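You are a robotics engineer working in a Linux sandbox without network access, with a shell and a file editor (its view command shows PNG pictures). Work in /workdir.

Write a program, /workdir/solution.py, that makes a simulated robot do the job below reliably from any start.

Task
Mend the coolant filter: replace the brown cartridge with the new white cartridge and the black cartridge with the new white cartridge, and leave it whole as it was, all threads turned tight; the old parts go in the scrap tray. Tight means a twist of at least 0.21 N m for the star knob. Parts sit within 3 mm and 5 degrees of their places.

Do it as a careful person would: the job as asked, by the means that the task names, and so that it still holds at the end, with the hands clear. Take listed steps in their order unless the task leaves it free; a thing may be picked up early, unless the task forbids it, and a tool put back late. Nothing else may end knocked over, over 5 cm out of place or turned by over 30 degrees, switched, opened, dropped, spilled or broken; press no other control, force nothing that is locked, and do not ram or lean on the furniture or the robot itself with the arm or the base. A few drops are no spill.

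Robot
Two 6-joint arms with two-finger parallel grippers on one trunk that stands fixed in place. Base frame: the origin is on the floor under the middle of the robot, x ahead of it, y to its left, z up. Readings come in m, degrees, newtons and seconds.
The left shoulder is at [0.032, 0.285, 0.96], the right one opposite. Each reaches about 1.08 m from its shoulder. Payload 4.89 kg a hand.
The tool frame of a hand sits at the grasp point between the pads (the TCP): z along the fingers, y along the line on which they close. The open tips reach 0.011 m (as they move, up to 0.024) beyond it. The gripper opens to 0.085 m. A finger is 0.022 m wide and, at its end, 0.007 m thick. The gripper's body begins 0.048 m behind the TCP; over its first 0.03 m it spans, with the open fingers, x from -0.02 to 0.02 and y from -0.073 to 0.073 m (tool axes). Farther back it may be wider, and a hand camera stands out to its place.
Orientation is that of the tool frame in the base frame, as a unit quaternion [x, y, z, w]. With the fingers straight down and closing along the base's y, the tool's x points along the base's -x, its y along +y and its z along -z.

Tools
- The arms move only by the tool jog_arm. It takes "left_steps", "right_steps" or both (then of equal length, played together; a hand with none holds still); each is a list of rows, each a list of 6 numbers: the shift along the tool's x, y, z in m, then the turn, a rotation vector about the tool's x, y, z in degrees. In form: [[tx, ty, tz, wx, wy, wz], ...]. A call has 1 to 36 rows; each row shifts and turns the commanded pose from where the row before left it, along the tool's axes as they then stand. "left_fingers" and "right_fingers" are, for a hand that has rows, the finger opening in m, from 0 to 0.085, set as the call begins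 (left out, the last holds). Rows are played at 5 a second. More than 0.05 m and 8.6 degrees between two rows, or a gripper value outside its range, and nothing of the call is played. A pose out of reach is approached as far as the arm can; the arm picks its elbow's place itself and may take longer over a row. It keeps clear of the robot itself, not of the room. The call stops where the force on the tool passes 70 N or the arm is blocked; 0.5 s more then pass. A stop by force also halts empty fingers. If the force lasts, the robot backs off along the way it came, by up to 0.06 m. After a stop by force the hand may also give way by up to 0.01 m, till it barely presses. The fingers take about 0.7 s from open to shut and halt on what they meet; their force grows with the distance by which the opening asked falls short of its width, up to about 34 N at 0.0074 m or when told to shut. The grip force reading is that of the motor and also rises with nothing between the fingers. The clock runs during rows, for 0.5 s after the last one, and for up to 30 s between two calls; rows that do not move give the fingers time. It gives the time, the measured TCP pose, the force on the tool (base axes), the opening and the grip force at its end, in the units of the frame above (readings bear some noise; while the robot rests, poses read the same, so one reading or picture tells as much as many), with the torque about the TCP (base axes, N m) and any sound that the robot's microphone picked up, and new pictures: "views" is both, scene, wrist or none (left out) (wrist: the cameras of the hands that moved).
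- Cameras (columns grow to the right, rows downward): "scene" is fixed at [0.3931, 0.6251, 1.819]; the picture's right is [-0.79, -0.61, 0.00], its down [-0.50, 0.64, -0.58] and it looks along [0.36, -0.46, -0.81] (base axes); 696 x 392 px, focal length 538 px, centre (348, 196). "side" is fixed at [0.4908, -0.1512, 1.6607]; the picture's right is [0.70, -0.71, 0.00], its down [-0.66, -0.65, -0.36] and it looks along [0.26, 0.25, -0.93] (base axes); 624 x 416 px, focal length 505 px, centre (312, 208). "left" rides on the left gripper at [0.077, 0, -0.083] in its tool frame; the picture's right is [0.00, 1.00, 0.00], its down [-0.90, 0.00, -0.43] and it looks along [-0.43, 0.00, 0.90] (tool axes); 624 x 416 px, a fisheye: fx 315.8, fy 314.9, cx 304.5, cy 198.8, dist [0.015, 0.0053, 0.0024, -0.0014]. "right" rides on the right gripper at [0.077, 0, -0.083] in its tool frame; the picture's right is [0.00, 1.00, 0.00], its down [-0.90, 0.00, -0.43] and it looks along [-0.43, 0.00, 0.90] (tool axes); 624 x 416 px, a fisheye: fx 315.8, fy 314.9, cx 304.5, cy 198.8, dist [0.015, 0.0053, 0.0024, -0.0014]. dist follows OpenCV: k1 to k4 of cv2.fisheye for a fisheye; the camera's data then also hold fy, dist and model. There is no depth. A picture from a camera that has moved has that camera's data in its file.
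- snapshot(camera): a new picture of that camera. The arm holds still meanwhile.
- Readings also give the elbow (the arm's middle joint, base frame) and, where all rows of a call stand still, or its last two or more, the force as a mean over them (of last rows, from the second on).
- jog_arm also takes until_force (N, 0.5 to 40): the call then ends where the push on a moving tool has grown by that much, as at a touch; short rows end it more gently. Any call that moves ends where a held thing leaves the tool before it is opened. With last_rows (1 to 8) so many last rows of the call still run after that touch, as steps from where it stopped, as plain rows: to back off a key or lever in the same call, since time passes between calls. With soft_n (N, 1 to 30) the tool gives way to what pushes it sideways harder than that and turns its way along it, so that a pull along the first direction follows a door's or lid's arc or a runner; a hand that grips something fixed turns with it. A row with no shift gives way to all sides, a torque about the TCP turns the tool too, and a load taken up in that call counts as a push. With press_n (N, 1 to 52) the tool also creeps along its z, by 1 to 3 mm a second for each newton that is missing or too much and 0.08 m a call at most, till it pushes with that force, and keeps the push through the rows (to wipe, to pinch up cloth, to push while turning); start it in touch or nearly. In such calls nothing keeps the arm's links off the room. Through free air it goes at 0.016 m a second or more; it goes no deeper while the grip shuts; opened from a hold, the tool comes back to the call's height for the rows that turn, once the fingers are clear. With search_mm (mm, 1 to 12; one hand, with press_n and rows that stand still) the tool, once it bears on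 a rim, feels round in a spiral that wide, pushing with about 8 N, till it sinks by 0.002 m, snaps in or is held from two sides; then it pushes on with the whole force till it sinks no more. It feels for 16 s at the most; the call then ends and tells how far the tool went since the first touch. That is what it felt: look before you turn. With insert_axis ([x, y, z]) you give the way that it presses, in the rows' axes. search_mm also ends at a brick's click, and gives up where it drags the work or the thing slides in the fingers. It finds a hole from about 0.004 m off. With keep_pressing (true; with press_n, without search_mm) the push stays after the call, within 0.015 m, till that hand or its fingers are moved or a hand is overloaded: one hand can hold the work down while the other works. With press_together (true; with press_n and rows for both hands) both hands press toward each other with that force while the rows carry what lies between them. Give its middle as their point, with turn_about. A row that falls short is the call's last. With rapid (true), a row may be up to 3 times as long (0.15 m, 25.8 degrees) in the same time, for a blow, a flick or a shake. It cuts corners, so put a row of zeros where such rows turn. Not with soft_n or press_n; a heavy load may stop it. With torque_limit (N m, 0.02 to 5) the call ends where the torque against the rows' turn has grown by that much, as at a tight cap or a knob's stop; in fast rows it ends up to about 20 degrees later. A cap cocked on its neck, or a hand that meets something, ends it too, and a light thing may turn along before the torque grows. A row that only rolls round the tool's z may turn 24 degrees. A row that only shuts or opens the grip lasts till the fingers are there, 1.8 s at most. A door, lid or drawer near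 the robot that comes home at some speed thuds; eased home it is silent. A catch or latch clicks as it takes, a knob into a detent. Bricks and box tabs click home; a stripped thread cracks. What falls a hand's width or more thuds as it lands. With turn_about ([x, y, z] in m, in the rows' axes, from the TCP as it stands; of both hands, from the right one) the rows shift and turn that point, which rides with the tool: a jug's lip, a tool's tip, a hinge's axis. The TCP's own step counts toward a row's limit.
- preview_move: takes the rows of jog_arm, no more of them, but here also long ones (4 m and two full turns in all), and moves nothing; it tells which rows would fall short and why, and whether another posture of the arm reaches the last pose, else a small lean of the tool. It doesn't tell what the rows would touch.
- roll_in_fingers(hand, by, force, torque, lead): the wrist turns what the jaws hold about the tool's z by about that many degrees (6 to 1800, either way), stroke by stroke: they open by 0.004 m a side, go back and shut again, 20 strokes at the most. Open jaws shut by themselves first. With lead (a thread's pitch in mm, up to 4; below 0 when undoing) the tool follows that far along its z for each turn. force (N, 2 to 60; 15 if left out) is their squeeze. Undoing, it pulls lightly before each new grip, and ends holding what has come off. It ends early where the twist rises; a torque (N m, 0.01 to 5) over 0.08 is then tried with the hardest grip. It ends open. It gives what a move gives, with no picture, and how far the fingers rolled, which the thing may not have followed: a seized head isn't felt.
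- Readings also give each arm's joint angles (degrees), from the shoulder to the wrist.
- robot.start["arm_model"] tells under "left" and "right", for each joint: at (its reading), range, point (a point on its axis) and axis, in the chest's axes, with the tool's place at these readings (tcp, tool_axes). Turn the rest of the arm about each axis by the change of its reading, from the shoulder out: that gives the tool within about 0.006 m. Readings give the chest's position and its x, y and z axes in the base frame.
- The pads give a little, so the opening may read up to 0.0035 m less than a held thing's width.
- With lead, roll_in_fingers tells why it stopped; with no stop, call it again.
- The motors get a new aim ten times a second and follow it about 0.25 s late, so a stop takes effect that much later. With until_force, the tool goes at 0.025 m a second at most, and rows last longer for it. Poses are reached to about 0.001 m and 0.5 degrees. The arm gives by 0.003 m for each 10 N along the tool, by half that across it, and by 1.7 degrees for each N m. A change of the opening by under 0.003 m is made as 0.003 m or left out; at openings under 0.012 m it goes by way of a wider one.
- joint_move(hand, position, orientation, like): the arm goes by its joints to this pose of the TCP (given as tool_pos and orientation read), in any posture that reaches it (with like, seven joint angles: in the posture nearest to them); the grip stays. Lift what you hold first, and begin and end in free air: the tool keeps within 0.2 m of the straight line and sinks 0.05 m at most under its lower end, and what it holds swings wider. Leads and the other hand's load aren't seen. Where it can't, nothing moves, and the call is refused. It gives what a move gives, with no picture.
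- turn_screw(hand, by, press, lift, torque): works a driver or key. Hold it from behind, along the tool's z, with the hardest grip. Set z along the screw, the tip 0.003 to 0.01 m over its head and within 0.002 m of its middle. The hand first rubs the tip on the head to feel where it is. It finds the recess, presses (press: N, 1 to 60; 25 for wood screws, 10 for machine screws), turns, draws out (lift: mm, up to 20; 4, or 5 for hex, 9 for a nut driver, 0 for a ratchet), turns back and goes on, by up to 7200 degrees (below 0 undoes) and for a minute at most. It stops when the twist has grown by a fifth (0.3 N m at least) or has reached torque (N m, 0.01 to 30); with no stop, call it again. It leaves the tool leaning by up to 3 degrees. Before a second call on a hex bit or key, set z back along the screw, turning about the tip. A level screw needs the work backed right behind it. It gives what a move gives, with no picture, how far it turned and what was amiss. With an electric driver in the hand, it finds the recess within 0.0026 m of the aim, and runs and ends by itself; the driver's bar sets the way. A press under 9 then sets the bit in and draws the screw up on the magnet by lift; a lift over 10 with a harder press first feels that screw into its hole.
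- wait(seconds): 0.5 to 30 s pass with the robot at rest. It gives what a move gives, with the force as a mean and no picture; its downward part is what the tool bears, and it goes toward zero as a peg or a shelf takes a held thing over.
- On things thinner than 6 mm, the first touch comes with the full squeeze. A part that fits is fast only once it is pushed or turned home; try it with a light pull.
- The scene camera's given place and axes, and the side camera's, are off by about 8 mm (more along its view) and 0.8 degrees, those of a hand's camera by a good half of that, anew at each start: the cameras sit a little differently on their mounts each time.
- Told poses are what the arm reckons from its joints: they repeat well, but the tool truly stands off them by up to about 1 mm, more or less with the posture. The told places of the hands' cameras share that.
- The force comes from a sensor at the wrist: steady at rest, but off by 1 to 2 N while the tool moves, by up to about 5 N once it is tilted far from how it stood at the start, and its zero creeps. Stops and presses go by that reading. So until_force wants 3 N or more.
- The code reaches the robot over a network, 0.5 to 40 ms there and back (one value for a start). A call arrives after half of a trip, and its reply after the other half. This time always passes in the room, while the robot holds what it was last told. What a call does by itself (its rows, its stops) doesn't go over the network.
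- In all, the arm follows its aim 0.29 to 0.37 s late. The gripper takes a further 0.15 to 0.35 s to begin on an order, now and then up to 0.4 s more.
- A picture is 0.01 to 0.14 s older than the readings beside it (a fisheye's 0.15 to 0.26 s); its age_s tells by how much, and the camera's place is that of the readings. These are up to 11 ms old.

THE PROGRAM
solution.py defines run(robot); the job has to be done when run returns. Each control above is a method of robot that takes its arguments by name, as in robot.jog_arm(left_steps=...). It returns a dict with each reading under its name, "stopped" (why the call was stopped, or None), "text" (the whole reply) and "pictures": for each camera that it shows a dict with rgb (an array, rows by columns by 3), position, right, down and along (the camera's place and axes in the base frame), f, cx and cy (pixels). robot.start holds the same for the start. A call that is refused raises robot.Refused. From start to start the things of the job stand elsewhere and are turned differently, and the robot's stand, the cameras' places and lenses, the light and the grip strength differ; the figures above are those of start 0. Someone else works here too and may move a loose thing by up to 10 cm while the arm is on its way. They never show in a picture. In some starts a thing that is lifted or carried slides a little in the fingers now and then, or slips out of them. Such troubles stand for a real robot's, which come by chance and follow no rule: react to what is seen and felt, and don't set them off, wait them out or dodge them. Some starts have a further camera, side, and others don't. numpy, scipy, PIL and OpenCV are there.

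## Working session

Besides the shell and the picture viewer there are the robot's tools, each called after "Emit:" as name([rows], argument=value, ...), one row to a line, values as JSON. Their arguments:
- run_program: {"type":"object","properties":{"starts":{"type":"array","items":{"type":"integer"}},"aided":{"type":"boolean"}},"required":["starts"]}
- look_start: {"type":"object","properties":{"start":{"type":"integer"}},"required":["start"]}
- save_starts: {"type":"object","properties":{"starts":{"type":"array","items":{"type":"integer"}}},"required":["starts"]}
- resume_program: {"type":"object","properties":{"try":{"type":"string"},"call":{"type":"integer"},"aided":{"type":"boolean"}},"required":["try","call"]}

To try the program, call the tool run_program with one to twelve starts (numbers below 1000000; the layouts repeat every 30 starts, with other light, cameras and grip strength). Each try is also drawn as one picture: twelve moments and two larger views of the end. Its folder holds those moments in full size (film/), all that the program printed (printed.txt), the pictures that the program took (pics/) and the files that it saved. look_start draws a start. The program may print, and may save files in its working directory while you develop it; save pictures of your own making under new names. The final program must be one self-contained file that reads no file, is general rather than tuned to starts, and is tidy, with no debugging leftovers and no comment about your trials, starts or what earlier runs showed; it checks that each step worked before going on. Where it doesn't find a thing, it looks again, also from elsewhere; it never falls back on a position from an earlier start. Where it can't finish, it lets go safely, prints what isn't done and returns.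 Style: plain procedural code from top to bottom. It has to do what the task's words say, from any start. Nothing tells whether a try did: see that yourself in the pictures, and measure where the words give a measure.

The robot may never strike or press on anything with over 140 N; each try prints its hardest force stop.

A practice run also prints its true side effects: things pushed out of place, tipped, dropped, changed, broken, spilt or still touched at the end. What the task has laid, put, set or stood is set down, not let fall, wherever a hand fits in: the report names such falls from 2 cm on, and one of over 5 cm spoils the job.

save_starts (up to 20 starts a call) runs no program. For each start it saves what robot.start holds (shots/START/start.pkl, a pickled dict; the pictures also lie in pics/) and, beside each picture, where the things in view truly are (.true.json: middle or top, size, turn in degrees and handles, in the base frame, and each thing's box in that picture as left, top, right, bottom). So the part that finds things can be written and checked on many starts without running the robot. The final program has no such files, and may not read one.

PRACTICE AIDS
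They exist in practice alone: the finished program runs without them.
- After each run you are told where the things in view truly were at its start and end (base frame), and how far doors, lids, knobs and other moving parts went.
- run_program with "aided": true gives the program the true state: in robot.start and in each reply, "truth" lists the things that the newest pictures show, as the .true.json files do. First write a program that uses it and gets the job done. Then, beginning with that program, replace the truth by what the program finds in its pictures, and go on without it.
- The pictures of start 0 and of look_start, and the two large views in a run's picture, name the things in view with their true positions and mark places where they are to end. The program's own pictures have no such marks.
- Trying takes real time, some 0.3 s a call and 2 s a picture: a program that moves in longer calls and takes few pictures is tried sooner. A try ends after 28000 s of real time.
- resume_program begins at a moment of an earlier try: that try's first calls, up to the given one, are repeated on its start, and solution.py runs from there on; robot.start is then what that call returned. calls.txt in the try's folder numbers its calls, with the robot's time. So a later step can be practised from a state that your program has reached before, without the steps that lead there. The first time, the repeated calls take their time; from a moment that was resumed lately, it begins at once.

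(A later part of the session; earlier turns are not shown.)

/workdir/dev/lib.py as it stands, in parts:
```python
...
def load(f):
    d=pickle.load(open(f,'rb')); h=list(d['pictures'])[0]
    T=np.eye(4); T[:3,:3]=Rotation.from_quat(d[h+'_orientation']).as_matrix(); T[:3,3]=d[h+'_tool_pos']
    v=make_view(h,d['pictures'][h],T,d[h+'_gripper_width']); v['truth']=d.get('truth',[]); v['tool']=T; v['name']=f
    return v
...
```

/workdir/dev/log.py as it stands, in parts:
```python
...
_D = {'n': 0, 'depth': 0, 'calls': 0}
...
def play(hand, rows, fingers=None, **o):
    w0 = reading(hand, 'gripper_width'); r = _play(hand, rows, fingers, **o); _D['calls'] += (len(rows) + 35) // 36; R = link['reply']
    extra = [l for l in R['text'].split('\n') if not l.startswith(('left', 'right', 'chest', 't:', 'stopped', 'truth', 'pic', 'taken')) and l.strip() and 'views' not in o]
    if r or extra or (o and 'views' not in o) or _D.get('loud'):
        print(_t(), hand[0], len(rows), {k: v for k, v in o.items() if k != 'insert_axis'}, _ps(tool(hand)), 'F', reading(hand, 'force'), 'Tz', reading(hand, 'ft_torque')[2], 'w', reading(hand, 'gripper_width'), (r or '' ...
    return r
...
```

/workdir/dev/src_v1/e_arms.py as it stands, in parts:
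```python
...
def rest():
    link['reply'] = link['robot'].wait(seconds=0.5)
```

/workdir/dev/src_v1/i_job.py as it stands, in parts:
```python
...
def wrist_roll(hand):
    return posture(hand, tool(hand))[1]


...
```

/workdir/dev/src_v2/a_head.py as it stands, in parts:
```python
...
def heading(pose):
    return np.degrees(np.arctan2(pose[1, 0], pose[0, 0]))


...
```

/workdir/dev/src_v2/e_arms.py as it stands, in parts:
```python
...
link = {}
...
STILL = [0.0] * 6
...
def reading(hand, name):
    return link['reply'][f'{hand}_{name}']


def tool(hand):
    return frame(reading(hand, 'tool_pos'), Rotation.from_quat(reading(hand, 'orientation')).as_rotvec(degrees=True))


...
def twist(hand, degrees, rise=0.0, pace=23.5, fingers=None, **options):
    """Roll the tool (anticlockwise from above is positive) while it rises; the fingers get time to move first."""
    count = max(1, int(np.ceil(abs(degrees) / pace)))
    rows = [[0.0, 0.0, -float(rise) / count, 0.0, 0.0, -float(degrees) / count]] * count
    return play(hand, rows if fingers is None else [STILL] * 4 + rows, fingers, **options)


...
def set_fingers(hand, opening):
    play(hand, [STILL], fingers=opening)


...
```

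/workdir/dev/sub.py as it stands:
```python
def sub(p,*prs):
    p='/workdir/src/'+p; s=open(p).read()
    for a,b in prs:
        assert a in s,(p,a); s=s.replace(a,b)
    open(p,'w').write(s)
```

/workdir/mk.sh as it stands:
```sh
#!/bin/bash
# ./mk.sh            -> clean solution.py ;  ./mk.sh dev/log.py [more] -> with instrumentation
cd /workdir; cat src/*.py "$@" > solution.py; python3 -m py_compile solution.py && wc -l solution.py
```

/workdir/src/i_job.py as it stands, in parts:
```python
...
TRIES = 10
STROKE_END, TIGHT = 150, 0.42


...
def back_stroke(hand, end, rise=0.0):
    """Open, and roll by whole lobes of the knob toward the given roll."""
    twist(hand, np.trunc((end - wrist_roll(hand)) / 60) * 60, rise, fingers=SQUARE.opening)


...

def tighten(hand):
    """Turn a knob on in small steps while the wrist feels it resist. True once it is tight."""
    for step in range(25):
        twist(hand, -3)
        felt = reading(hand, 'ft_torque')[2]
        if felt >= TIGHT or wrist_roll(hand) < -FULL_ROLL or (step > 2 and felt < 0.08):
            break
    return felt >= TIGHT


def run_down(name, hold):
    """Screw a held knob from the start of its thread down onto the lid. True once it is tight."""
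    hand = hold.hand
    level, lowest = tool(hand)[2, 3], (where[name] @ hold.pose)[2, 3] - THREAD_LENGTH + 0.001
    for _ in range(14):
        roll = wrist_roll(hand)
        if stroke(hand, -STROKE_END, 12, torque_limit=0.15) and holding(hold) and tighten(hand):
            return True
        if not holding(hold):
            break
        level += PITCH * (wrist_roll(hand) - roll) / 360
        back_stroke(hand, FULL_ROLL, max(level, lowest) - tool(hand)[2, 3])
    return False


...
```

```bash
cd /workdir && grep -h -E "tight|turn " runs/00[678]_start0/printed.txt | cut -c1-190 | tail -40; ls runs | head -3; grep -l "range(8)" runs/00*/solution.py; ls -d runs/00*
```

```text
118.7 turn r at [ 0.8305 -0.0487  0.8759] 175.6 e [-0.5  0.3 -0.1] [-0.4 -0.2  0.1] F [-3.1, 1.4, 0.3] Tz -0.02 w 0.0276  right joints allow a turn about the tool's z of: [330.0, -10.0]
123.0  r at [ 0.8309 -0.0492  0.8756] -124.5 e [-0.1 -0.2 -0.4] [-0.5 -0.1 -0.1] F [-1.2, -0.7, -1.3] Tz 0.0 w 0.0423  right joints allow a turn about the tool's z of: [30.0, -310.0]
127.4 turn r at [ 0.8304 -0.0487  0.8765] 176.0 e [-0.6  0.3 -0.6] [-0.  -0.3  0.1] F [-2.4, 1.4, -0.8] Tz -0.02 w 0.0276  right joints allow a turn about the tool's z of: [330.0, -10.0]
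131.6  r at [ 0.8308 -0.0491  0.8769] -124.3 e [-0.2 -0.1 -0.2] [-0.3 -0.3  0.1] F [-0.5, 0.0, -0.7] Tz 0.02 w 0.0423  right joints allow a turn about the tool's z of: [30.0, -310.0]
136.2 turn r at [ 0.8303 -0.0487  0.8783] 176.2 e [-0.7  0.3  0.2] [ 0.2 -0.1  0.2] F [-2.7, 1.5, -0.5] Tz -0.02 w 0.0276  right joints allow a turn about the tool's z of: [330.0, -10.0]
140.5  r at [ 0.8314 -0.0492  0.8784] -124.2 e [ 0.4 -0.2  0.3] [-0.2 -0.3  0.1] F [-0.5, -0.5, -1.5] Tz -0.01 w 0.0423  right joints allow a turn about the tool's z of: [30.0, -310.0]
145.1 turn r at [ 0.8308 -0.0489  0.8796] 175.9 e [-0.2  0.1  0.4] [-0.1 -0.1  0.3] F [-2.9, 1.3, -0.5] Tz -0.04 w 0.0276  right joints allow a turn about the tool's z of: [330.0, -10.0]
149.3  r at [ 0.8311 -0.0491  0.88  ] -124.2 e [ 0.1 -0.1  0.8] [-0.2  0.   0. ] F [-0.6, -0.2, -0.6] Tz 0.02 w 0.0423  right joints allow a turn about the tool's z of: [30.0, -310.0]
153.8 turn r at [ 0.8307 -0.0488  0.881 ] 176.0 e [-0.3  0.2  0.8] [-0.  0. -0.] F [-3.0, 2.0, -0.5] Tz -0.04 w 0.0276  right joints allow a turn about the tool's z of: [330.0, -10.0]
155.0 pull1800 r at [ 0.8308 -0.0488  0.881 ] 176.0 e [-0.2  0.2 -3.2] [-0.  -0.1  0. ] F [-1.85, 2.65, -7.42] Tz -0.04 w 0.0276  right joints allow a turn about the tool's z of: [330.0, -10
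155.8  r at [ 0.8307 -0.0488  0.881 ] 176.0 e [-0.3  0.2  0.8] [-0.  0. -0.] F [-3.1, 2.1, -0.7] Tz -0.04 w 0.0276  right joints allow a turn about the tool's z of: [330.0, -10.0]
160.0  r at [ 0.831  -0.0493  0.8806] -124.1 e [ 0.  -0.3  0.4] [-0.1 -0.2 -0.1] F [-0.4, 0.0, 0.0] Tz 0.01 w 0.0423  right joints allow a turn about the tool's z of: [30.0, -310.0]
164.4 turn r at [ 0.8305 -0.0487  0.882 ] 176.0 e [-0.5  0.3  0.7] [-0.  -0.3  0.1] F [-2.3, 2.4, 0.1] Tz -0.02 w 0.0276  right joints allow a turn about the tool's z of: [330.0, -10.0]
165.7 pull2100 r at [ 0.8305 -0.0487  0.882 ] 176.0 e [-0.5  0.3 -3.3] [-0.  -0.3  0.1] F [-0.83, 3.01, -7.02] Tz -0.01 w 0.0276  right joints allow a turn about the tool's z of: [330.0, -10
166.5  r at [ 0.8305 -0.0487  0.882 ] 176.0 e [-0.5  0.3  0.7] [-0.  -0.3  0.1] F [-1.9, 2.5, -0.6] Tz 0.01 w 0.0276  right joints allow a turn about the tool's z of: [330.0, -10.0]
170.7  r at [ 0.8308 -0.0492  0.8823] -124.1 e [-0.2 -0.2  1. ] [-0.1 -0.3 -0. ] F [0.3, -0.6, -0.3] Tz -0.01 w 0.0423  right joints allow a turn about the tool's z of: [30.0, -310.0]
175.3 turn r at [ 0.8307 -0.0486  0.8841] 176.1 e [-0.3  0.4  1.8] [0.1 0.  0.2] F [-1.2, -0.7, -1.2] Tz 0.0 w 0.0276  right joints allow a turn about the tool's z of: [330.0, -10.0]
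176.6 pull2400 r at [ 0.8307 -0.0488  0.8871] 176.0 e [-0.3  0.2  0.8] [-0.   0.   0.3] F [-0.75, -0.46, -1.06] Tz 0.0 w 0.0276  right joints allow a turn about the tool's z of: [330.0, -10.
177.4  r at [ 0.8312 -0.0492  0.9276] 176.0 e [ 0.2 -0.2  1.3] [-0.  -0.1  0.1] F [-1.3, -0.8, -1.7] Tz -0.02 w 0.0276  right joints allow a turn about the tool's z of: [330.0, -10.0]
182.4  r at [ 0.6203 -0.1196  0.9214] -0.1 e [0.3 0.4 1.4] [-0.1  0.1 -0.1] F [-0.8, -0.5, -0.8] Tz 0.01 w 0.0276  right joints allow a turn about the tool's z of: [160.0, -190.0]
183.7  r at [ 0.6204 -0.1193  0.7958] 0.0 e [0.4 0.7 0.8] [ 0.   0.1 -0.1] F [-0.5, -0.1, -0.6] Tz 0.02 w 0.0276  right joints allow a turn about the tool's z of: [160.0, -190.0]
185.8  r at [ 0.6201 -0.1198  0.7858] 0.0 e [0.1 0.2 0. ] [ 0.   0.  -0.1] F [-0.7, -1.0, 0.2] Tz 0.0 w 0.0276 stopped in row 8 (right hand): the force on the tool changed by as much as was 
187.1 grip r at [ 0.6201 -0.1198  0.7858] 0.0 e [0.1 0.2 0. ] [ 0.   0.  -0.1] F [-0.55, -0.93, -0.34] Tz 0.0 w 0.0504  right joints allow a turn about the tool's z of: [160.0, -190.0]
188.3  r at [ 0.62   -0.1198  0.8794] 0.0 e [ 0.   0.2 -0.6] [0.  0.1 0. ] F [-0.5, -0.1, -0.3] Tz 0.02 w 0.0504  right joints allow a turn about the tool's z of: [160.0, -190.0]
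191.0  r at [0.7997 0.0162 0.9295] 25.9 e [ 0.7  0.2 -0.5] [-0.1 -0.  -0.4] F [-1.4, -0.9, -0.3] Tz 0.01 w 0.0756  right joints allow a turn about the tool's z of: [180.0, -170.0]
192.5  r at [0.7995 0.0155 0.9299] -64.0 e [ 0.5 -0.5 -0.1] [-0.  -0.1  0.1] F [-0.6, -0.1, -0.7] Tz -0.01 w 0.0756  right joints allow a turn about the tool's z of: [90.0, -260.0]
194.5  r at [0.7991 0.0156 0.8425] -64.0 e [ 0.1 -0.4  0. ] [-0.  -0.1  0.1] F [-0.4, -1.1, -0.8] Tz 0.01 w 0.0756  right joints allow a turn about the tool's z of: [90.0, -260.0]
196.3 grip r at [0.7992 0.0162 0.8419] -64.0 e [ 0.2  0.2 -0.6] [-0.  -0.1  0.1] F [-0.99, -1.36, -0.14] Tz 0.0 w 0.0579  right joints allow a turn about the tool's z of: [90.0, -260.0]
197.8  r at [0.7993 0.016  0.8457] -64.0 e [ 0.3  0.  -1.8] [-0.  -0.1  0.1] F [-0.76, -0.65, -3.57] Tz 0.0 w 0.0579  right joints allow a turn about the tool's z of: [90.0, -260.0]
199.8  r at [0.7995 0.0163 0.877 ] -64.0 e [ 0.5  0.3 -0.5] [-0.  -0.1  0.1] F [-0.28, -0.57, -3.43] Tz -0.01 w 0.0579  right joints allow a turn about the tool's z of: [90.0, -260.0]
200.6  r at [0.7993 0.0159 0.8965] -64.0 e [ 0.3 -0.1 -1. ] [-0.  -0.1  0.1] F [-1.3, -0.7, -3.5] Tz -0.03 w 0.0579  right joints allow a turn about the tool's z of: [90.0, -260.0]
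202.3  r at [6.505e-01 1.000e-04 8.995e-01] -90.2 e [0. 0. 0.] [0. 0. 0.] F [0.3, -0.2, -0.7] Tz 0.01 w 0.0291 stopped in row 4 (right hand): the held thing left the tool; the commanded pose
203.6  r at [0.65   0.     0.7751] -90.2 e [0.  0.  0.1] [ 0.  -0.1  0.1] F [0.3, -0.7, 0.2] Tz 0.01 w 0.0  right joints allow a turn about the tool's z of: [60.0, -290.0]
204.8  r at [ 6.503e-01 -1.000e-04  7.732e-01] -90.2 e [ 0.3 -0.1  0. ] [ 0.  -0.1  0.1] F [-1.1, -1.2, 0.3] Tz 0.02 w 0.0 stopped in row 4 (right hand): the force on the tool changed by as 
206.9 grip r at [ 6.503e-01 -1.000e-04  7.734e-01] -90.2 e [ 0.3 -0.1  0.2] [ 0.  -0.1  0.1] F [-0.48, -1.2, 0.3] Tz 0.0 w 0.0747  right joints allow a turn about the tool's z of: [60.0, -29
208.1  r at [ 6.497e-01 -3.000e-04  8.697e-01] -90.2 e [-0.3 -0.3 -0.3] [0. 0. 0.] F [0.4, -0.3, -0.1] Tz -0.01 w 0.0747  right joints allow a turn about the tool's z of: [60.0, -290.0]
210.9  r at [ 0.6494 -0.      0.9307] -0.2 e [-0.6 -0.   0.7] [-0.2  0.1  0.2] F [-1.2, -0.5, -0.3] Tz 0.0 w 0.0849  right joints allow a turn about the tool's z of: [150.0, -200.0]
212.4  r at [0.7977 0.0165 0.9   ] 25.8 e [-1.3  0.5  0. ] [-0.2 -0.3  0.2] F [-0.6, -0.4, -0.8] Tz 0.0 w 0.0849  right joints allow a turn about the tool's z of: [180.0, -170.0]
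213.8  r at [ 0.7376 -0.0137  0.8815] 25.6 e [-1.4  0.3  1.5] [-0.4  0.1  0.2] F [-0.5, -0.1, -1.1] Tz -0.03 w 0.0849  right joints allow a turn about the tool's z of: [180.0, -170.0]
215.3  r at [0.7979 0.0166 0.9008] 25.8 e [-1.1  0.6  0.8] [-0.2  0.2 -0.2] F [-0.8, 0.0, -0.8] Tz 0.0 w 0.0849  right joints allow a turn about the tool's z of: [180.0, -170.0]
003_start0
004_start0
005_start0
runs/005_start0/solution.py
runs/009_start0/solution.py
runs/009_start1/solution.py
runs/009_start2/solution.py
runs/009_start3/solution.py
runs/009_start4/solution.py
runs/009_start7/solution.py
runs/003_start0
runs/004_start0
runs/005_start0
runs/006_start0
runs/007_start0
runs/008_start0
runs/009_start0
runs/009_start1
runs/009_start2
runs/009_start3
runs/009_start4
runs/009_start7
```

```bash
cd /workdir && python3 - <<'EOF'
import pickle,glob,numpy as np
# torque readings in free air, all views of run 029
for d in sorted(glob.glob('runs/029_start*'))[:6]:
    T=[]
    for f in sorted(glob.glob(d+'/v*.pkl')):
        s=pickle.load(open(f,'rb')); T.append([s['left_ft_torque'][2],s['right_ft_torque'][2]])
    T=np.array(T); print(d,T.mean(0).round(3),T.std(0).round(3),np.abs(T).max(0))
EOF
```

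```text
runs/029_start86 [-0.009 -0.001] [0.024 0.008] [0.09 0.02]
runs/029_start87 [ 0.011 -0.002] [0.008 0.012] [0.03 0.03]
runs/029_start88 [-0.009  0.005] [0.015 0.011] [0.04 0.03]
runs/029_start89 [0.01  0.015] [0.009 0.017] [0.03 0.05]
runs/029_start90 [-0.007  0.011] [0.012 0.013] [0.03 0.04]
runs/029_start91 [-0.01   0.027] [0.01  0.012] [0.03 0.06]
```

```bash
cd /workdir && grep -h -E " tight " runs/00*_start0/printed.txt | cut -c1-150 | tail -30; grep -h -B3 -A3 " tight " runs/00*_start0/printed.txt | grep -v " tight " | cut -c1-170 | tail -12
```

```text
(no output)
```

```bash
cd /workdir && grep -l "tag='tight'" runs/*/solution.py | head; grep -rl " tight " runs/*/printed.txt | head; for r in 003 004 005 006 007 008; do echo $r; grep -E "Tz -?0\.[1-9]" runs/${r}_start0/printed.txt | cut -c1-170 | head -12; done
```

```text
runs/011_start0/solution.py
runs/011_start0/printed.txt
003
004
005
006
007
008
```

```bash
cd /workdir && grep -v "^   T" runs/011_start0/printed.txt | cut -c1-175 | sed 's/right joints.*//' | tail -32; grep "T " runs/011_start0/printed.txt | tail -5
```

```text
348.0  l at [0.7678 0.0812 0.8917] 119.7 e [-0.4  0.2  1.3] [-0.3 -0.4  0.2] F [-1.01, -0.39, 2.0] Tz 0.02 w 0.0276 
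352.1 turn l at [0.7676 0.0811 0.8886] -180.1 e [-0.6  0.1 -0.8] [-0.1 -0.3  0.1] F [-3.6, -2.0, 0.0] Tz 0.02 w 0.0276 
[0.842, 0.873]
360.9 turn l at [0.7673 0.081  0.8884] -180.1 e [-0.9  0.   0.1] [-0.1 -0.2 -0.1] F [-3.0, -1.8, 2.5] Tz 0.03 w 0.0276 
[0.839, 0.87]
370.6 turn l at [0.7674 0.081  0.8871] -180.1 e [-0.8  0.  -0.2] [-0.1 -0.3 -0.1] F [-2.0, -1.6, 2.0] Tz 0.04 w 0.0276 
[0.838, 0.869]
379.3 turn l at [0.7674 0.0809 0.8859] -180.0 e [-0.8 -0.1 -0.3] [ 0.  -0.3  0.1] F [-2.2, -1.9, 2.9] Tz 0.05 w 0.0276 
[0.837, 0.868]
388.2 turn l at [0.7679 0.0811 0.8849] -180.2 e [-0.3  0.1 -0.3] [-0.2 -0.3  0. ] F [-3.0, -1.8, 3.2] Tz 0.02 w 0.0276 
[0.836, 0.867]
397.3 turn l at [0.7679 0.0811 0.8835] -179.8 e [-0.3  0.1 -0.6] [ 0.2 -0.2 -0.2] F [-1.3, -2.3, 2.9] Tz 0.07 w 0.0276 
[0.835, 0.866]
405.9 turn l at [0.7679 0.0811 0.8816] -180.1 e [-0.3  0.1 -1.5] [-0.1 -0.3 -0.1] F [-1.7, -1.5, 3.3] Tz 0.04 w 0.0276 
[0.834, 0.865]
415.4 turn l at [0.7678 0.081  0.8804] -180.0 e [-0.4  0.  -1.7] [ 0.  -0.3  0. ] F [-2.1, -2.3, 2.6] Tz 0.02 w 0.0276 
[0.833, 0.864]
422.8 turn l at [0.7674 0.0807 0.8802] 53.0 e [0. 0. 0.] [0. 0. 0.] F [1.2, -0.9, 0.3] Tz -0.09 w 0.0276 stopped in row 9 (left hand): the torque grew by the amount asked; the
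[0.832, 0.863]
424.1 tight l at [0.7674 0.0807 0.8802] 50.7 e [0. 0. 0.] [0.7 0.  0. ] F [0.05, -0.79, 0.32] Tz 0.14 w 0.0276 
425.3 tight l at [0.7674 0.0807 0.8802] 47.8 e [0. 0. 0.] [0.8 0.  0. ] F [0.2, -0.44, 0.12] Tz 0.16 w 0.0276 
426.5 tight l at [0.7674 0.0807 0.8802] 45.0 e [0. 0. 0.] [1.1 0.  0. ] F [0.51, -0.47, 0.4] Tz 0.21 w 0.0276 
427.8 tight l at [0.7673 0.0807 0.8802] 41.8 e [-0.1  0.   0. ] [0.9 0.  0. ] F [0.21, -0.63, 0.57] Tz 0.31 w 0.0276 
429.0 tight l at [0.7673 0.0807 0.8802] 39.2 e [-0.1  0.   0. ] [ 1.2  0.2 -0.1] F [0.38, -0.81, 0.54] Tz 0.31 w 0.0276 
430.2 tight l at [0.7673 0.0807 0.8802] 36.0 e [-0.1  0.   0. ] [1. 0. 0.] F [-0.03, -0.42, 0.8] Tz 0.34 w 0.0276 
431.4 tight l at [0.7673 0.0807 0.8802] 33.2 e [-0.1  0.   0. ] [1.3 0.2 0.1] F [0.05, -0.29, 0.38] Tz 0.34 w 0.0276 
432.7 tight l at [0.7673 0.0807 0.8802] 30.3 e [-0.1  0.   0. ] [1.3 0.2 0.1] F [0.2, -1.01, 0.72] Tz 0.29 w 0.0279 
433.9 tight l at [0.7672 0.0807 0.8801] 27.4 e [-0.2  0.  -0.1] [1.4 0.2 0.1] F [0.16, -0.77, 0.41] Tz 0.44 w 0.0279 
435.1 tight l at [0.7672 0.0807 0.8801] 24.7 e [-0.2  0.  -0.1] [1.7 0.2 0.1] F [0.02, -0.91, 0.38] Tz 0.39 w 0.0279 
436.4 tight l at [0.7672 0.0807 0.88  ] 21.6 e [-0.2  0.  -0.2] [1.6 0.2 0.1] F [-0.03, -0.69, 0.34] Tz 0.73 w 0.0279 
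437.6 grip l at [0.7672 0.0808 0.88  ] 20.5 e [-0.2  0.1 -0.2] [0.5 0.2 0.1] F [0.32, -0.52, 0.11] Tz -0.01 w 0.0441 
438.6  l at [0.767  0.0811 0.9295] 20.5 e [-0.4  0.4 -0.7] [0.5 0.2 0.1] F [0.0, -0.3, 0.0] Tz -0.01 w 0.0441 
   T star knob [0.62, -0.12, 0.755] [0.032, 0.028, 0.031] 0.0 0 [0.74, 0.771]
   T star knob [0.767, 0.081, 0.848] [0.032, 0.028, 0.031] -157.0 0 [0.832, 0.863]
   T star knob [0.62, -0.12, 0.755] [0.032, 0.028, 0.031] 0.0 0 [0.74, 0.771]
   T filter lid [0.799, 0.016, 0.835] [0.17, 0.058, 0.026] -63.0 0 [0.822, 0.848]
   T filter housing [0.799, 0.016, 0.793] [0.2, 0.11, 0.107] -64.0 0 [0.74, 0.846]
```

```bash
cd /workdir && cat > dev/retorque.py <<'EOF'

# ---- DEV: torque against angle
def _run(robot):
    link.update(robot=robot, reply=robot.start); hand = 'left'
    def tr():
        play(hand, [STILL], views='wrist'); T = link['reply']['truth']; p = np.array(reading(hand, 'tool_pos'))
        k = min([t for t in T if 'knob' in t['name'] and 'centre' in t], key=lambda t: np.linalg.norm(p - t['centre']))
        return k['yaw'], [t['yaw'] for t in T if 'housing' in t['name'] and 'centre' in t], [t['yaw'] for t in T if 'lid' in t['name'] and 'centre' in t]
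    for k in range(26):
        if k: twist(hand, -3)
        out = [reading(hand, 'ft_torque')[2]]
        for _ in range(8):
            play(hand, [STILL]); out.append(reading(hand, 'ft_torque')[2])
        print('T', k, round(float(heading(tool(hand))), 1), tr(), out, round(float(np.mean(out)), 3), reading(hand, 'gripper_width'), reading(hand, 'gripper_force'), reading(hand, 'force'))
        if np.mean(out) > 1.6: break
    set_fingers(hand, 0.046); print('T', tr())
EOF
./mk.sh dev/log.py dev/retorque.py; sed -n 281,286p runs/029_start93/calls.txt
for d in runs/029_start* runs/026_start*; do echo -n "$d "; grep -E "tighten" $d/log.txt | awk '{c=substr($2,2)} /> tighten/{a=c} /< tighten/{printf "%d(%s) ", c-a, $7}'; echo; done
```

```text
1676 solution.py
281 652.5 s jog_arm
282 657.7 s jog_arm
283 663.9 s jog_arm
284 664.7 s jog_arm
285 665.5 s jog_arm
286 666.3 s jog_arm
runs/029_start86 4(True) 5(True) 
runs/029_start87 3(True) 4(True) 
runs/029_start88 4(True) 5(True) 
runs/029_start89 6(True) 7(True) 
runs/029_start90 6(True) 3(True) 
runs/029_start91 3(True) 5(True) 
runs/029_start92 4(True) 6(True) 
runs/029_start93 5(True) 4(True) 
runs/029_start94 5(True) 4(True) 
runs/029_start95 7(True) 4(True) 
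runs/029_start96 5(True) 3(True) 
runs/029_start97 4(True) 3(True) 
runs/026_start60 4(True) 4(True) 
runs/026_start61 3(True) 5(True) 
runs/026_start62 4(True) 6(True) 
runs/026_start63 3(True) 4(True) 
runs/026_start64 5(True) 5(True) 
runs/026_start65 6(True) 3(True) 
runs/026_start66 4(True) 3(True) 
runs/026_start67 5(True) 4(True) 
runs/026_start68 6(True) 5(True) 
runs/026_start69 5(True) 4(True) 
runs/026_start70 5(True) 4(True) 
runs/026_start71 4(True) 4(True) 
```

Emit:
resume_program(try="029_start93", call=283, aided=true)

```text
start 93: the program ran to its end; ended at 877 s after 261 calls; force stops 0; side effects: none; picture: runs/031_start93/film.png
truly, at the start (base frame, m): filter housing middle [0.712, 0.049, 0.793], turned -34.0 degrees; white cartridge middle [0.799, 0.256, 0.788], turned -81.0 degrees; white cartridge middle [0.874, 0.268, 0.788], turned -81.0 degrees; filter lid middle [0.712, 0.049, 0.835], turned -34.0 degrees; star knob middle [0.652, 0.09, 0.848], turned -34.0 degrees; star knob middle [0.772, 0.009, 0.848], turned -34.0 degrees; scrap tray top [0.715, -0.148, 0.746], turned -84.0 degrees; scrap tray middle [0.715, -0.148, 0.759], turned -84.0 degrees; blue hose plug middle [0.628, 0.51, 0.747], turned 170.0 degrees; yellow hose plug middle [0.656, 0.51, 0.747], turned 170.0 degrees; blue hose plug middle [0.684, 0.51, 0.747], turned 170.0 degrees; yellow hose plug middle [0.712, 0.51, 0.747], turned 170.0 degrees; blue hose plug middle [0.74, 0.51, 0.747], turned 170.0 degrees; cartridge stand middle [0.836, 0.262, 0.749], turned -81.0 degrees; yellow hose plug middle [0.768, 0.51, 0.747], turned 170.0 degrees; blue hose plug middle [0.796, 0.51, 0.747], turned 170.0 degrees
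truly, at the end (base frame, m): filter housing middle [0.712, 0.05, 0.793], turned -35.0 degrees; white cartridge middle [0.738, 0.031, 0.799], turned -94.0 degrees; filter lid middle [0.711, 0.05, 0.835], turned -35.0 degrees; star knob middle [0.653, 0.091, 0.848], turned 24.0 degrees; star knob middle [0.85, -0.031, 0.755], turned 79.0 degrees; brown cartridge middle [0.664, -0.129, 0.787], turned -44.0 degrees; black cartridge middle [0.76, -0.123, 0.787], turned -44.0 degrees; scrap tray top [0.715, -0.148, 0.746], turned -84.0 degrees; scrap tray middle [0.715, -0.148, 0.759], turned -84.0 degrees; cartridge stand middle [0.836, 0.262, 0.749], turned -81.0 degrees; coolant filter leaflet middle [1.073, 0.079, 0.873], turned -90.0 degrees; yellow hose plug middle [0.656, 0.51, 0.747], turned 170.0 degrees; blue hose plug middle [0.628, 0.51, 0.747], turned 170.0 degrees; blue hose plug middle [0.684, 0.51, 0.747], turned 170.0 degrees; yellow hose plug middle [0.712, 0.51, 0.747], turned 170.0 degrees; blue hose plug middle [0.74, 0.51, 0.747], turned 170.0 degrees
T 21 12.4 (26.0, [-35.0], [-35.0]) [0.78, 0.58, 0.42, 0.18, 0.59, 0.38, 0.15, 0.58, 0.58] 0.471 0.0305 44.9 [1 | T 22 9.4 (25.0, [-35.0], [-35.0]) [0.79, 0.59, 0.32, 0.28, 0.58, 0.32, 0.22, 0.44, 0.52] 0.451 0.0308 45.3 [-1 | T 23 6.4 (25.0, [-35.0], [-35.0]) [0.86, 0.42, 0.24, 0.53, 0.57, 0.12, 0.35, 0.56, 0.05] 0.411 0.0313 44.6 [1. | T 24 3.0 (24.0, [-35.0], [-35.0]) [0.84, 0.66, 0.33, 0.27, 0.51, 0.29, 0.04, 0.39, 0.23] 0.396 0.0316 44.8 [-0 | T 25 -0.1 (24.0, [-35.0], [-35.0]) [0.76, 0.67, 0.65, 0.32, 0.16, 0.46, 0.14, 0.06, 0.38] 0.4 0.0316 45.3 [-1. | T (24.0, [-35.0], [-35.0])
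```

```bash
cd /workdir && cut -c1-220 runs/031_start93/log.txt
```

```text
T 0 74.6 (75.0, [-34.0], [-35.0]) [-0.19, -0.08, -0.09, 0.02, -0.09, 0.02, -0.05, -0.01, -0.02] -0.054 0.0275 44.6 [0.8, 1.8, -1.0]
T 1 71.6 (72.0, [-34.0], [-35.0]) [0.25, 0.18, 0.1, 0.0, -0.01, 0.0, 0.06, 0.1, 0.09] 0.086 0.0275 44.6 [0.2, 0.1, -0.9]
T 2 68.9 (69.0, [-34.0], [-35.0]) [0.27, 0.17, 0.15, 0.06, 0.06, 0.07, 0.06, 0.05, 0.05] 0.104 0.0275 44.8 [0.1, -1.1, -0.1]
T 3 65.9 (66.0, [-34.0], [-35.0]) [0.31, 0.23, 0.12, 0.11, 0.1, 0.12, 0.08, 0.1, 0.12] 0.143 0.0275 44.8 [0.4, 0.7, 0.6]
T 4 62.9 (63.0, [-34.0], [-35.0]) [0.43, 0.25, 0.18, 0.14, 0.1, 0.11, 0.12, 0.14, 0.11] 0.176 0.0275 44.9 [-0.1, 1.3, 0.5]
T 5 60.0 (60.0, [-34.0], [-35.0]) [0.43, 0.3, 0.26, 0.2, 0.14, 0.18, 0.14, 0.12, 0.14] 0.212 0.0275 45.0 [-1.3, 1.7, 2.1]
T 6 56.9 (58.0, [-34.0], [-35.0]) [0.58, 0.47, 0.21, 0.27, 0.17, 0.2, 0.18, 0.16, 0.2] 0.271 0.0275 45.0 [1.5, 0.1, -0.9]
T 7 54.1 (55.0, [-34.0], [-35.0]) [0.65, 0.48, 0.27, 0.33, 0.19, 0.16, 0.18, 0.29, 0.2] 0.306 0.0281 45.0 [1.6, 0.2, -0.1]
T 8 51.3 (52.0, [-34.0], [-35.0]) [0.69, 0.53, 0.34, 0.3, 0.34, 0.27, 0.3, 0.19, 0.21] 0.352 0.0281 44.9 [-0.8, 1.4, 1.1]
T 9 48.2 (49.0, [-34.0], [-35.0]) [0.75, 0.57, 0.35, 0.45, 0.26, 0.31, 0.33, 0.21, 0.26] 0.388 0.0281 44.5 [-1.1, 2.5, 1.7]
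T 10 45.2 (46.0, [-34.0], [-35.0]) [0.74, 0.64, 0.54, 0.31, 0.25, 0.26, 0.42, 0.43, 0.27] 0.429 0.0281 45.0 [1.0, 0.7, -0.7]
T 11 42.3 (43.0, [-34.0], [-35.0]) [0.83, 0.76, 0.72, 0.3, 0.42, 0.55, 0.27, 0.32, 0.56] 0.526 0.0281 44.9 [3.4, -0.7, -0.6]
T 12 39.5 (41.0, [-34.0], [-35.0]) [1.02, 0.57, 0.44, 0.57, 0.53, 0.29, 0.53, 0.5, 0.36] 0.534 0.0281 45.1 [-0.7, 2.2, 0.6]
T 13 36.6 (38.0, [-34.0], [-35.0]) [0.92, 0.62, 0.85, 0.51, 0.35, 0.61, 0.55, 0.38, 0.61] 0.6 0.0281 45.1 [1.6, -0.1, -0.6]
T 14 33.6 (35.0, [-34.0], [-35.0]) [1.0, 0.64, 0.43, 0.7, 0.49, 0.35, 0.57, 0.59, 0.33] 0.567 0.0281 45.0 [3.0, 2.7, -0.4]
T 15 30.6 (33.0, [-35.0], [-35.0]) [1.15, 0.86, 0.93, 0.81, 0.66, 0.35, 0.6, 0.69, 0.57] 0.736 0.0284 44.8 [3.7, 1.2, -0.5]
T 16 27.7 (31.0, [-35.0], [-35.0]) [1.22, 0.99, 0.87, 0.83, 0.77, 0.62, 0.6, 0.68, 0.64] 0.802 0.0284 44.5 [0.8, 1.9, -0.2]
T 17 24.6 (29.0, [-35.0], [-35.0]) [0.98, 0.62, 0.46, 0.33, 0.49, 0.53, 0.27, 0.51, 0.32] 0.501 0.0289 45.3 [3.9, 0.9, -1.2]
T 18 21.7 (28.0, [-35.0], [-35.0]) [0.99, 0.81, 0.73, 0.67, 0.29, 0.58, 0.57, 0.28, 0.35] 0.586 0.0292 44.8 [-0.1, 2.1, -0.1]
T 19 18.5 (27.0, [-35.0], [-35.0]) [1.02, 0.89, 0.61, 0.47, 0.28, 0.54, 0.58, 0.27, 0.62] 0.587 0.0297 44.8 [1.0, 0.9, -0.6]
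T 20 15.5 (26.0, [-35.0], [-35.0]) [0.99, 0.86, 0.48, 0.25, 0.6, 0.39, 0.24, 0.6, 0.36] 0.53 0.03 44.9 [1.6, -0.7, -0.5]
T 21 12.4 (26.0, [-35.0], [-35.0]) [0.78, 0.58, 0.42, 0.18, 0.59, 0.38, 0.15, 0.58, 0.58] 0.471 0.0305 44.9 [1.1, 0.0, -0.7]
T 22 9.4 (25.0, [-35.0], [-35.0]) [0.79, 0.59, 0.32, 0.28, 0.58, 0.32, 0.22, 0.44, 0.52] 0.451 0.0308 45.3 [-1.4, 5.9, -0.8]
T 23 6.4 (25.0, [-35.0], [-35.0]) [0.86, 0.42, 0.24, 0.53, 0.57, 0.12, 0.35, 0.56, 0.05] 0.411 0.0313 44.6 [1.4, 1.3, -0.9]
T 24 3.0 (24.0, [-35.0], [-35.0]) [0.84, 0.66, 0.33, 0.27, 0.51, 0.29, 0.04, 0.39, 0.23] 0.396 0.0316 44.8 [-0.6, 3.5, -0.3]
T 25 -0.1 (24.0, [-35.0], [-35.0]) [0.76, 0.67, 0.65, 0.32, 0.16, 0.46, 0.14, 0.06, 0.38] 0.4 0.0316 45.3 [-1.3, 4.4, -0.4]
T (24.0, [-35.0], [-35.0])
```

```bash
cd /workdir && grep -n -E "run_up|< take" runs/029_start93/log.txt | head -3 | cut -c1-150
cat > dev/retorque.py <<'EOF'

# ---- DEV: torque against angle
def _run(robot):
    link.update(robot=robot, reply=robot.start); hand = 'left' if reading('left', 'gripper_force') > 10 else 'right'
    def tr():
        play(hand, [STILL], views='wrist'); T = link['reply']['truth']; p = np.array(reading(hand, 'tool_pos'))
        k = min([t for t in T if 'knob' in t['name'] and 'centre' in t], key=lambda t: np.linalg.norm(p - t['centre']))
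        return k['yaw'], [t['yaw'] for t in T if 'housing' in t['name'] and 'centre' in t]
    print('T', tr())
    for k, d in enumerate([3] * 18 + [-3] * 24):
        twist(hand, d)
        out = [reading(hand, 'ft_torque')[2]]
        for _ in range(5):
            play(hand, [STILL]); out.append(reading(hand, 'ft_torque')[2])
        print('T', d, round(float(heading(tool(hand))), 1), tr(), out, reading(hand, 'gripper_width'))
    set_fingers(hand, 0.046); print('T', tr())
EOF
./mk.sh dev/log.py dev/retorque.py
```

```text
24:  98.3 c25 . < take = True [0.6526 0.0899 0.8310 y-33.4 t0.0] ERR [ 0.6 -0.1 -1.5] Ty-34.0 Tt0 q 0.33 0.24 0.14 0.15 cpu2.8
25:  98.3 c25 . > run_up first knob l:0.0277:[0.0000 0.0000 0.0406 y60.0 t180.0]
44: 198.6 c73 . < run_up = True [0.6526 0.0894 0.8535 y-108.2 t0.4] ERR [ 0.6 -0.7 21. ] Ty-34.0 Tt0 q cpu0.2
1676 solution.py
```

Emit:
resume_program(try="029_start93", call=25, aided=true)

```text
start 93: the program ran to its end; ended at 339 s after 297 calls; force stops 0; side effects: none; picture: runs/032_start93/film.png
truly, at the start (base frame, m): filter housing middle [0.712, 0.049, 0.793], turned -34.0 degrees; white cartridge middle [0.799, 0.256, 0.788], turned -81.0 degrees; white cartridge middle [0.874, 0.268, 0.788], turned -81.0 degrees; filter lid middle [0.712, 0.049, 0.835], turned -34.0 degrees; star knob middle [0.652, 0.09, 0.848], turned -34.0 degrees; star knob middle [0.772, 0.009, 0.848], turned -34.0 degrees; scrap tray top [0.715, -0.148, 0.746], turned -84.0 degrees; scrap tray middle [0.715, -0.148, 0.759], turned -84.0 degrees; blue hose plug middle [0.628, 0.51, 0.747], turned 170.0 degrees; yellow hose plug middle [0.656, 0.51, 0.747], turned 170.0 degrees; blue hose plug middle [0.684, 0.51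, 0.747], turned 170.0 degrees; yellow hose plug middle [0.712, 0.51, 0.747], turned 170.0 degrees; blue hose plug middle [0.74, 0.51, 0.747], turned 170.0 degrees; cartridge stand middle [0.836, 0.262, 0.749], turned -81.0 degrees; yellow hose plug middle [0.768, 0.51, 0.747], turned 170.0 degrees; blue hose plug middle [0.796, 0.51, 0.747], turned 170.0 degrees
truly, at the end (base frame, m): filter housing middle [0.712, 0.049, 0.793], turned -34.0 degrees; white cartridge middle [0.799, 0.256, 0.788], turned -81.0 degrees; white cartridge middle [0.874, 0.268, 0.788], turned -81.0 degrees; filter lid middle [0.712, 0.049, 0.835], turned -34.0 degrees; star knob middle [0.652, 0.09, 0.848], turned -51.0 degrees; star knob middle [0.772, 0.009, 0.848], turned -34.0 degrees; scrap tray top [0.715, -0.148, 0.746], turned -84.0 degrees; scrap tray middle [0.715, -0.148, 0.759], turned -84.0 degrees; cartridge stand middle [0.836, 0.262, 0.749], turned -81.0 degrees; coolant filter leaflet middle [1.073, 0.079, 0.873], turned -90.0 degrees; yellow hose plug middle [0.656, 0.51, 0.747], turned 170.0 degrees; blue hose plug middle [0.628, 0.51, 0.747], turned 170.0 degrees; blue hose plug middle [0.684, 0.51, 0.747], turned 170.0 degrees; yellow hose plug middle [0.712, 0.51, 0.747], turned 170.0 degrees; blue hose plug middle [0.74, 0.51, 0.747], turned 170.0 degrees
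T -3 20.8 (-39.0, [-34.0]) [0.11, 0.07, 0.05, 0.05, 0.05, 0.05] 0.0275 | T -3 17.7 (-42.0, [-34.0]) [0.16, 0.04, 0.11, 0.07, 0.03, 0.08] 0.0275 | T -3 14.8 (-45.0, [-34.0]) [0.19, 0.12, 0.04, 0.04, 0.06, -0.01] 0.0275 | T -3 11.9 (-48.0, [-34.0]) [0.27, 0.17, 0.12, 0.03, -0.01, 0.02] 0.0275 | T -3 8.8 (-51.0, [-34.0]) [0.37, 0.21, 0.01, 0.01, 0.02, 0.16] 0.0275 | T (-51.0, [-34.0])
```

```bash
cd /workdir && cut -c1-220 runs/032_start93/log.txt
```

```text
T (-34.0, [-34.0])
T 3 29.7 (-31.0, [-34.0]) [-0.06, -0.03, -0.02, 0.01, 0.0, 0.01] 0.0281
T 3 32.4 (-28.0, [-34.0]) [-0.04, -0.02, -0.02, 0.01, 0.01, -0.01] 0.0281
T 3 35.6 (-25.0, [-34.0]) [-0.04, -0.03, -0.03, -0.02, -0.04, 0.0] 0.0275
T 3 38.5 (-22.0, [-34.0]) [-0.02, 0.01, -0.02, -0.01, -0.01, -0.01] 0.0275
T 3 41.7 (-19.0, [-34.0]) [-0.02, -0.01, -0.03, 0.0, 0.0, -0.02] 0.0275
T 3 44.7 (-16.0, [-34.0]) [-0.03, -0.02, 0.0, -0.02, -0.02, -0.03] 0.0275
T 3 47.6 (-13.0, [-34.0]) [-0.04, -0.02, -0.01, -0.02, -0.03, -0.01] 0.0275
T 3 50.4 (-10.0, [-34.0]) [-0.03, -0.03, -0.01, -0.01, -0.03, -0.01] 0.0275
T 3 53.6 (-7.0, [-34.0]) [-0.02, -0.01, 0.0, 0.0, 0.0, 0.02] 0.0275
T 3 56.6 (-4.0, [-34.0]) [-0.03, -0.03, -0.03, -0.03, -0.02, -0.02] 0.0275
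T 3 59.6 (-1.0, [-34.0]) [-0.03, -0.03, -0.02, 0.0, -0.01, 0.01] 0.0275
T 3 62.7 (2.0, [-34.0]) [-0.03, -0.01, 0.0, 0.03, 0.02, 0.02] 0.0275
T 3 65.4 (5.0, [-34.0]) [-0.03, 0.01, 0.0, -0.01, -0.02, -0.01] 0.0275
T 3 68.7 (8.0, [-34.0]) [-0.03, -0.02, -0.03, -0.03, -0.03, -0.02] 0.0275
T 3 71.4 (11.0, [-34.0]) [-0.03, -0.02, 0.0, -0.01, -0.03, 0.01] 0.0275
T 3 74.6 (14.0, [-34.0]) [-0.02, -0.03, 0.0, 0.0, -0.01, 0.0] 0.0275
T 3 77.7 (17.0, [-34.0]) [-0.04, -0.01, -0.02, -0.02, -0.01, -0.01] 0.0275
T 3 80.6 (20.0, [-34.0]) [-0.05, -0.04, -0.02, -0.05, -0.01, -0.02] 0.0275
T -3 77.7 (17.0, [-34.0]) [0.02, -0.02, 0.03, 0.0, -0.01, -0.03] 0.0275
T -3 74.6 (14.0, [-34.0]) [0.03, 0.02, -0.01, -0.01, 0.0, -0.03] 0.0275
T -3 71.6 (11.0, [-34.0]) [0.01, -0.01, 0.0, 0.0, -0.01, -0.01] 0.0275
T -3 68.6 (8.0, [-34.0]) [0.02, 0.0, 0.0, 0.03, 0.0, -0.02] 0.0275
T -3 65.8 (6.0, [-34.0]) [0.01, 0.02, 0.0, 0.0, 0.01, -0.01] 0.0275
T -3 62.5 (2.0, [-34.0]) [-0.02, 0.0, 0.0, -0.01, -0.02, -0.02] 0.0275
T -3 59.5 (-1.0, [-34.0]) [0.02, -0.01, 0.0, 0.0, -0.01, -0.02] 0.0275
T -3 56.5 (-4.0, [-34.0]) [0.01, 0.01, 0.01, 0.0, -0.01, -0.02] 0.0275
T -3 53.5 (-7.0, [-34.0]) [0.0, -0.01, -0.01, 0.0, -0.01, -0.01] 0.0275
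T -3 50.7 (-9.0, [-34.0]) [0.03, -0.01, 0.0, -0.01, 0.01, 0.0] 0.0275
T -3 47.9 (-12.0, [-34.0]) [0.01, 0.01, 0.0, 0.01, 0.0, -0.01] 0.0275
T -3 44.9 (-15.0, [-34.0]) [0.03, 0.02, 0.01, 0.0, 0.01, 0.0] 0.0275
T -3 41.6 (-18.0, [-34.0]) [0.01, 0.0, 0.0, 0.0, 0.0, 0.0] 0.0275
T -3 38.6 (-21.0, [-34.0]) [0.03, 0.02, 0.02, 0.01, 0.01, 0.01] 0.0275
T -3 35.7 (-24.0, [-34.0]) [0.02, 0.0, 0.01, 0.01, 0.01, -0.01] 0.0275
T -3 32.5 (-28.0, [-34.0]) [0.03, 0.01, 0.01, 0.02, 0.01, 0.01] 0.0275
T -3 29.5 (-30.0, [-34.0]) [0.05, 0.03, 0.03, 0.02, 0.03, 0.03] 0.0275
T -3 26.7 (-33.0, [-34.0]) [0.06, 0.03, 0.03, 0.03, 0.04, 0.03] 0.0275
T -3 24.0 (-36.0, [-34.0]) [0.07, 0.06, 0.04, 0.04, 0.05, 0.05] 0.0275
T -3 20.8 (-39.0, [-34.0]) [0.11, 0.07, 0.05, 0.05, 0.05, 0.05] 0.0275
T -3 17.7 (-42.0, [-34.0]) [0.16, 0.04, 0.11, 0.07, 0.03, 0.08] 0.0275
T -3 14.8 (-45.0, [-34.0]) [0.19, 0.12, 0.04, 0.04, 0.06, -0.01] 0.0275
T -3 11.9 (-48.0, [-34.0]) [0.27, 0.17, 0.12, 0.03, -0.01, 0.02] 0.0275
T -3 8.8 (-51.0, [-34.0]) [0.37, 0.21, 0.01, 0.01, 0.02, 0.16] 0.0275
T (-51.0, [-34.0])
```

```bash
cd /workdir && python3 - <<'EOF'
import pickle,glob,numpy as np
out=[]
for d in sorted(glob.glob('runs/02[6789]_start*')):
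    F=[]
    for f in sorted(glob.glob(d+'/v*.pkl'))[-8:]:
        s=pickle.load(open(f,'rb')); F+= [s['left_gripper_force'],s['right_gripper_force']]
    out.append((max(F),d[5:]))
print(sorted(out))
EOF
cat > /tmp/ed.py <<'EOF'
exec(open('/workdir/dev/sub.py').read())
s=open('/workdir/src/i_job.py').read()
old=s[s.index("def tighten(hand):"):s.index("def run_down")]
new='''def tighten(hand):
    """Turn a knob on in small steps till it resists firmly or the pads give. True if it has come tight."""
    if wrist_roll(hand) < -100:
        back_stroke(hand, 0)
        set_fingers(hand, 0.0)
    felt, widest = [0.0, 0.0], reading(hand, 'gripper_width') + 0.0012
    for step in range(16):
        twist(hand, -3)
        felt.append(reading(hand, 'ft_torque')[2])
        steady = np.median(felt[-3:])
        if steady >= FIRM or (step > 2 and steady < 0.08) or reading(hand, 'gripper_width') > widest:
            break
    return steady >= TIGHT


'''
sub('i_job.py',(old,new),("STROKE_END, TIGHT = 150, 0.42\n","""STROKE_END = 150
# Twists felt while turning (N m), the least that counts and the aim: both leave room for the twist to ease at rest.
TIGHT, FIRM = 0.5, 0.7
"""))
EOF
python3 /tmp/ed.py; sed -n 1,75p src/i_job.py | tail -42
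```

```text
[(0.1, '028_start84'), (31.1, '027_start74'), (31.3, '026_start67'), (32.2, '029_start94'), (32.4, '029_start96'), (32.7, '027_start75'), (33.0, '029_start89'), (33.2, '026_start71'), (33.7, '028_start78'), (34.0, '028_start79'), (35.2, '029_start88'), (35.8, '027_start72'), (35.9, '028_start82'), (36.1, '029_start95'), (36.6, '028_start83'), (36.9, '027_start76'), (37.2, '026_start68'), (38.0, '026_start66'), (38.0, '027_start73'), (38.0, '028_start85'), (38.0, '029_start91'), (38.1, '029_start92'), (38.7, '026_start63'), (39.0, '026_start61'), (39.0, '028_start81'), (39.0, '029_start97'), (39.2, '028_start80'), (39.6, '026_start70'), (40.0, '027_start77'), (40.1, '026_start64'), (40.8, '026_start62'), (40.8, '026_start69'), (40.9, '029_start87'), (41.0, '026_start65'), (41.3, '029_start86'), (43.9, '029_start90'), (45.0, '026_start60'), (45.1, '029_start93')]
            if lift_clear(name, hold, 0.012):
                return True
            lower(hand, 0.008)
        if not holding(hold):
            break
        back_stroke(hand, -FULL_ROLL)
    return False


def tighten(hand):
    """Turn a knob on in small steps till it resists firmly or the pads give. True if it has come tight."""
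    if wrist_roll(hand) < -100:
        back_stroke(hand, 0)
        set_fingers(hand, 0.0)
    felt, widest = [0.0, 0.0], reading(hand, 'gripper_width') + 0.0012
    for step in range(16):
        twist(hand, -3)
        felt.append(reading(hand, 'ft_torque')[2])
        steady = np.median(felt[-3:])
        if steady >= FIRM or (step > 2 and steady < 0.08) or reading(hand, 'gripper_width') > widest:
            break
    return steady >= TIGHT


def run_down(name, hold):
    """Screw a held knob from the start of its thread down onto the lid. True once it is tight."""
    hand = hold.hand
    level, lowest = tool(hand)[2, 3], (where[name] @ hold.pose)[2, 3] - THREAD_LENGTH + 0.001
    for _ in range(14):
        roll = wrist_roll(hand)
        if stroke(hand, -STROKE_END, 12, torque_limit=0.15) and holding(hold) and tighten(hand):
            return True
        if not holding(hold):
            break
        level += PITCH * (wrist_roll(hand) - roll) / 360
        back_stroke(hand, FULL_ROLL, max(level, lowest) - tool(hand)[2, 3])
    return False


# ---------------------------------------------------------------- the steps of the job

def take_stock():
```

```bash
cd /workdir && grep -E "> tighten" runs/029_start96/log.txt runs/029_start94/log.txt
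cat > dev/retorque.py <<'EOF'

# ---- DEV: torque against angle
def _run(robot):
    link.update(robot=robot, reply=robot.start); hand = 'left' if reading('left', 'gripper_force') > 10 else 'right'
    def tr():
        play(hand, [STILL], views='wrist'); T = link['reply']['truth']; p = np.array(reading(hand, 'tool_pos'))
        k = min([t for t in T if 'knob' in t['name'] and 'centre' in t], key=lambda t: np.linalg.norm(p - t['centre']))
        return k['yaw'], [t['yaw'] for t in T if 'housing' in t['name'] and 'centre' in t]
    print('T', tr(), wrist_roll(hand))
    _D['loud'] = True; tighten(hand); _D['loud'] = False
    for k in range(12):
        if k: twist(hand, -3)
        out = [reading(hand, 'ft_torque')[2]]
        for _ in range(8):
            play(hand, [STILL]); out.append(reading(hand, 'ft_torque')[2])
        print('T', round(float(heading(tool(hand))), 1), tr(), out, reading(hand, 'gripper_width'))
    set_fingers(hand, 0.046); print('T', tr())
EOF
./mk.sh dev/log.py dev/retorque.py
```

```text
runs/029_start96/log.txt: 687.8 c287 .. > tighten right
runs/029_start96/log.txt: 809.5 c325 .. > tighten left
runs/029_start94/log.txt: 794.3 c341 .. > tighten left
runs/029_start94/log.txt: 927.6 c383 .. > tighten right
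1684 solution.py
```

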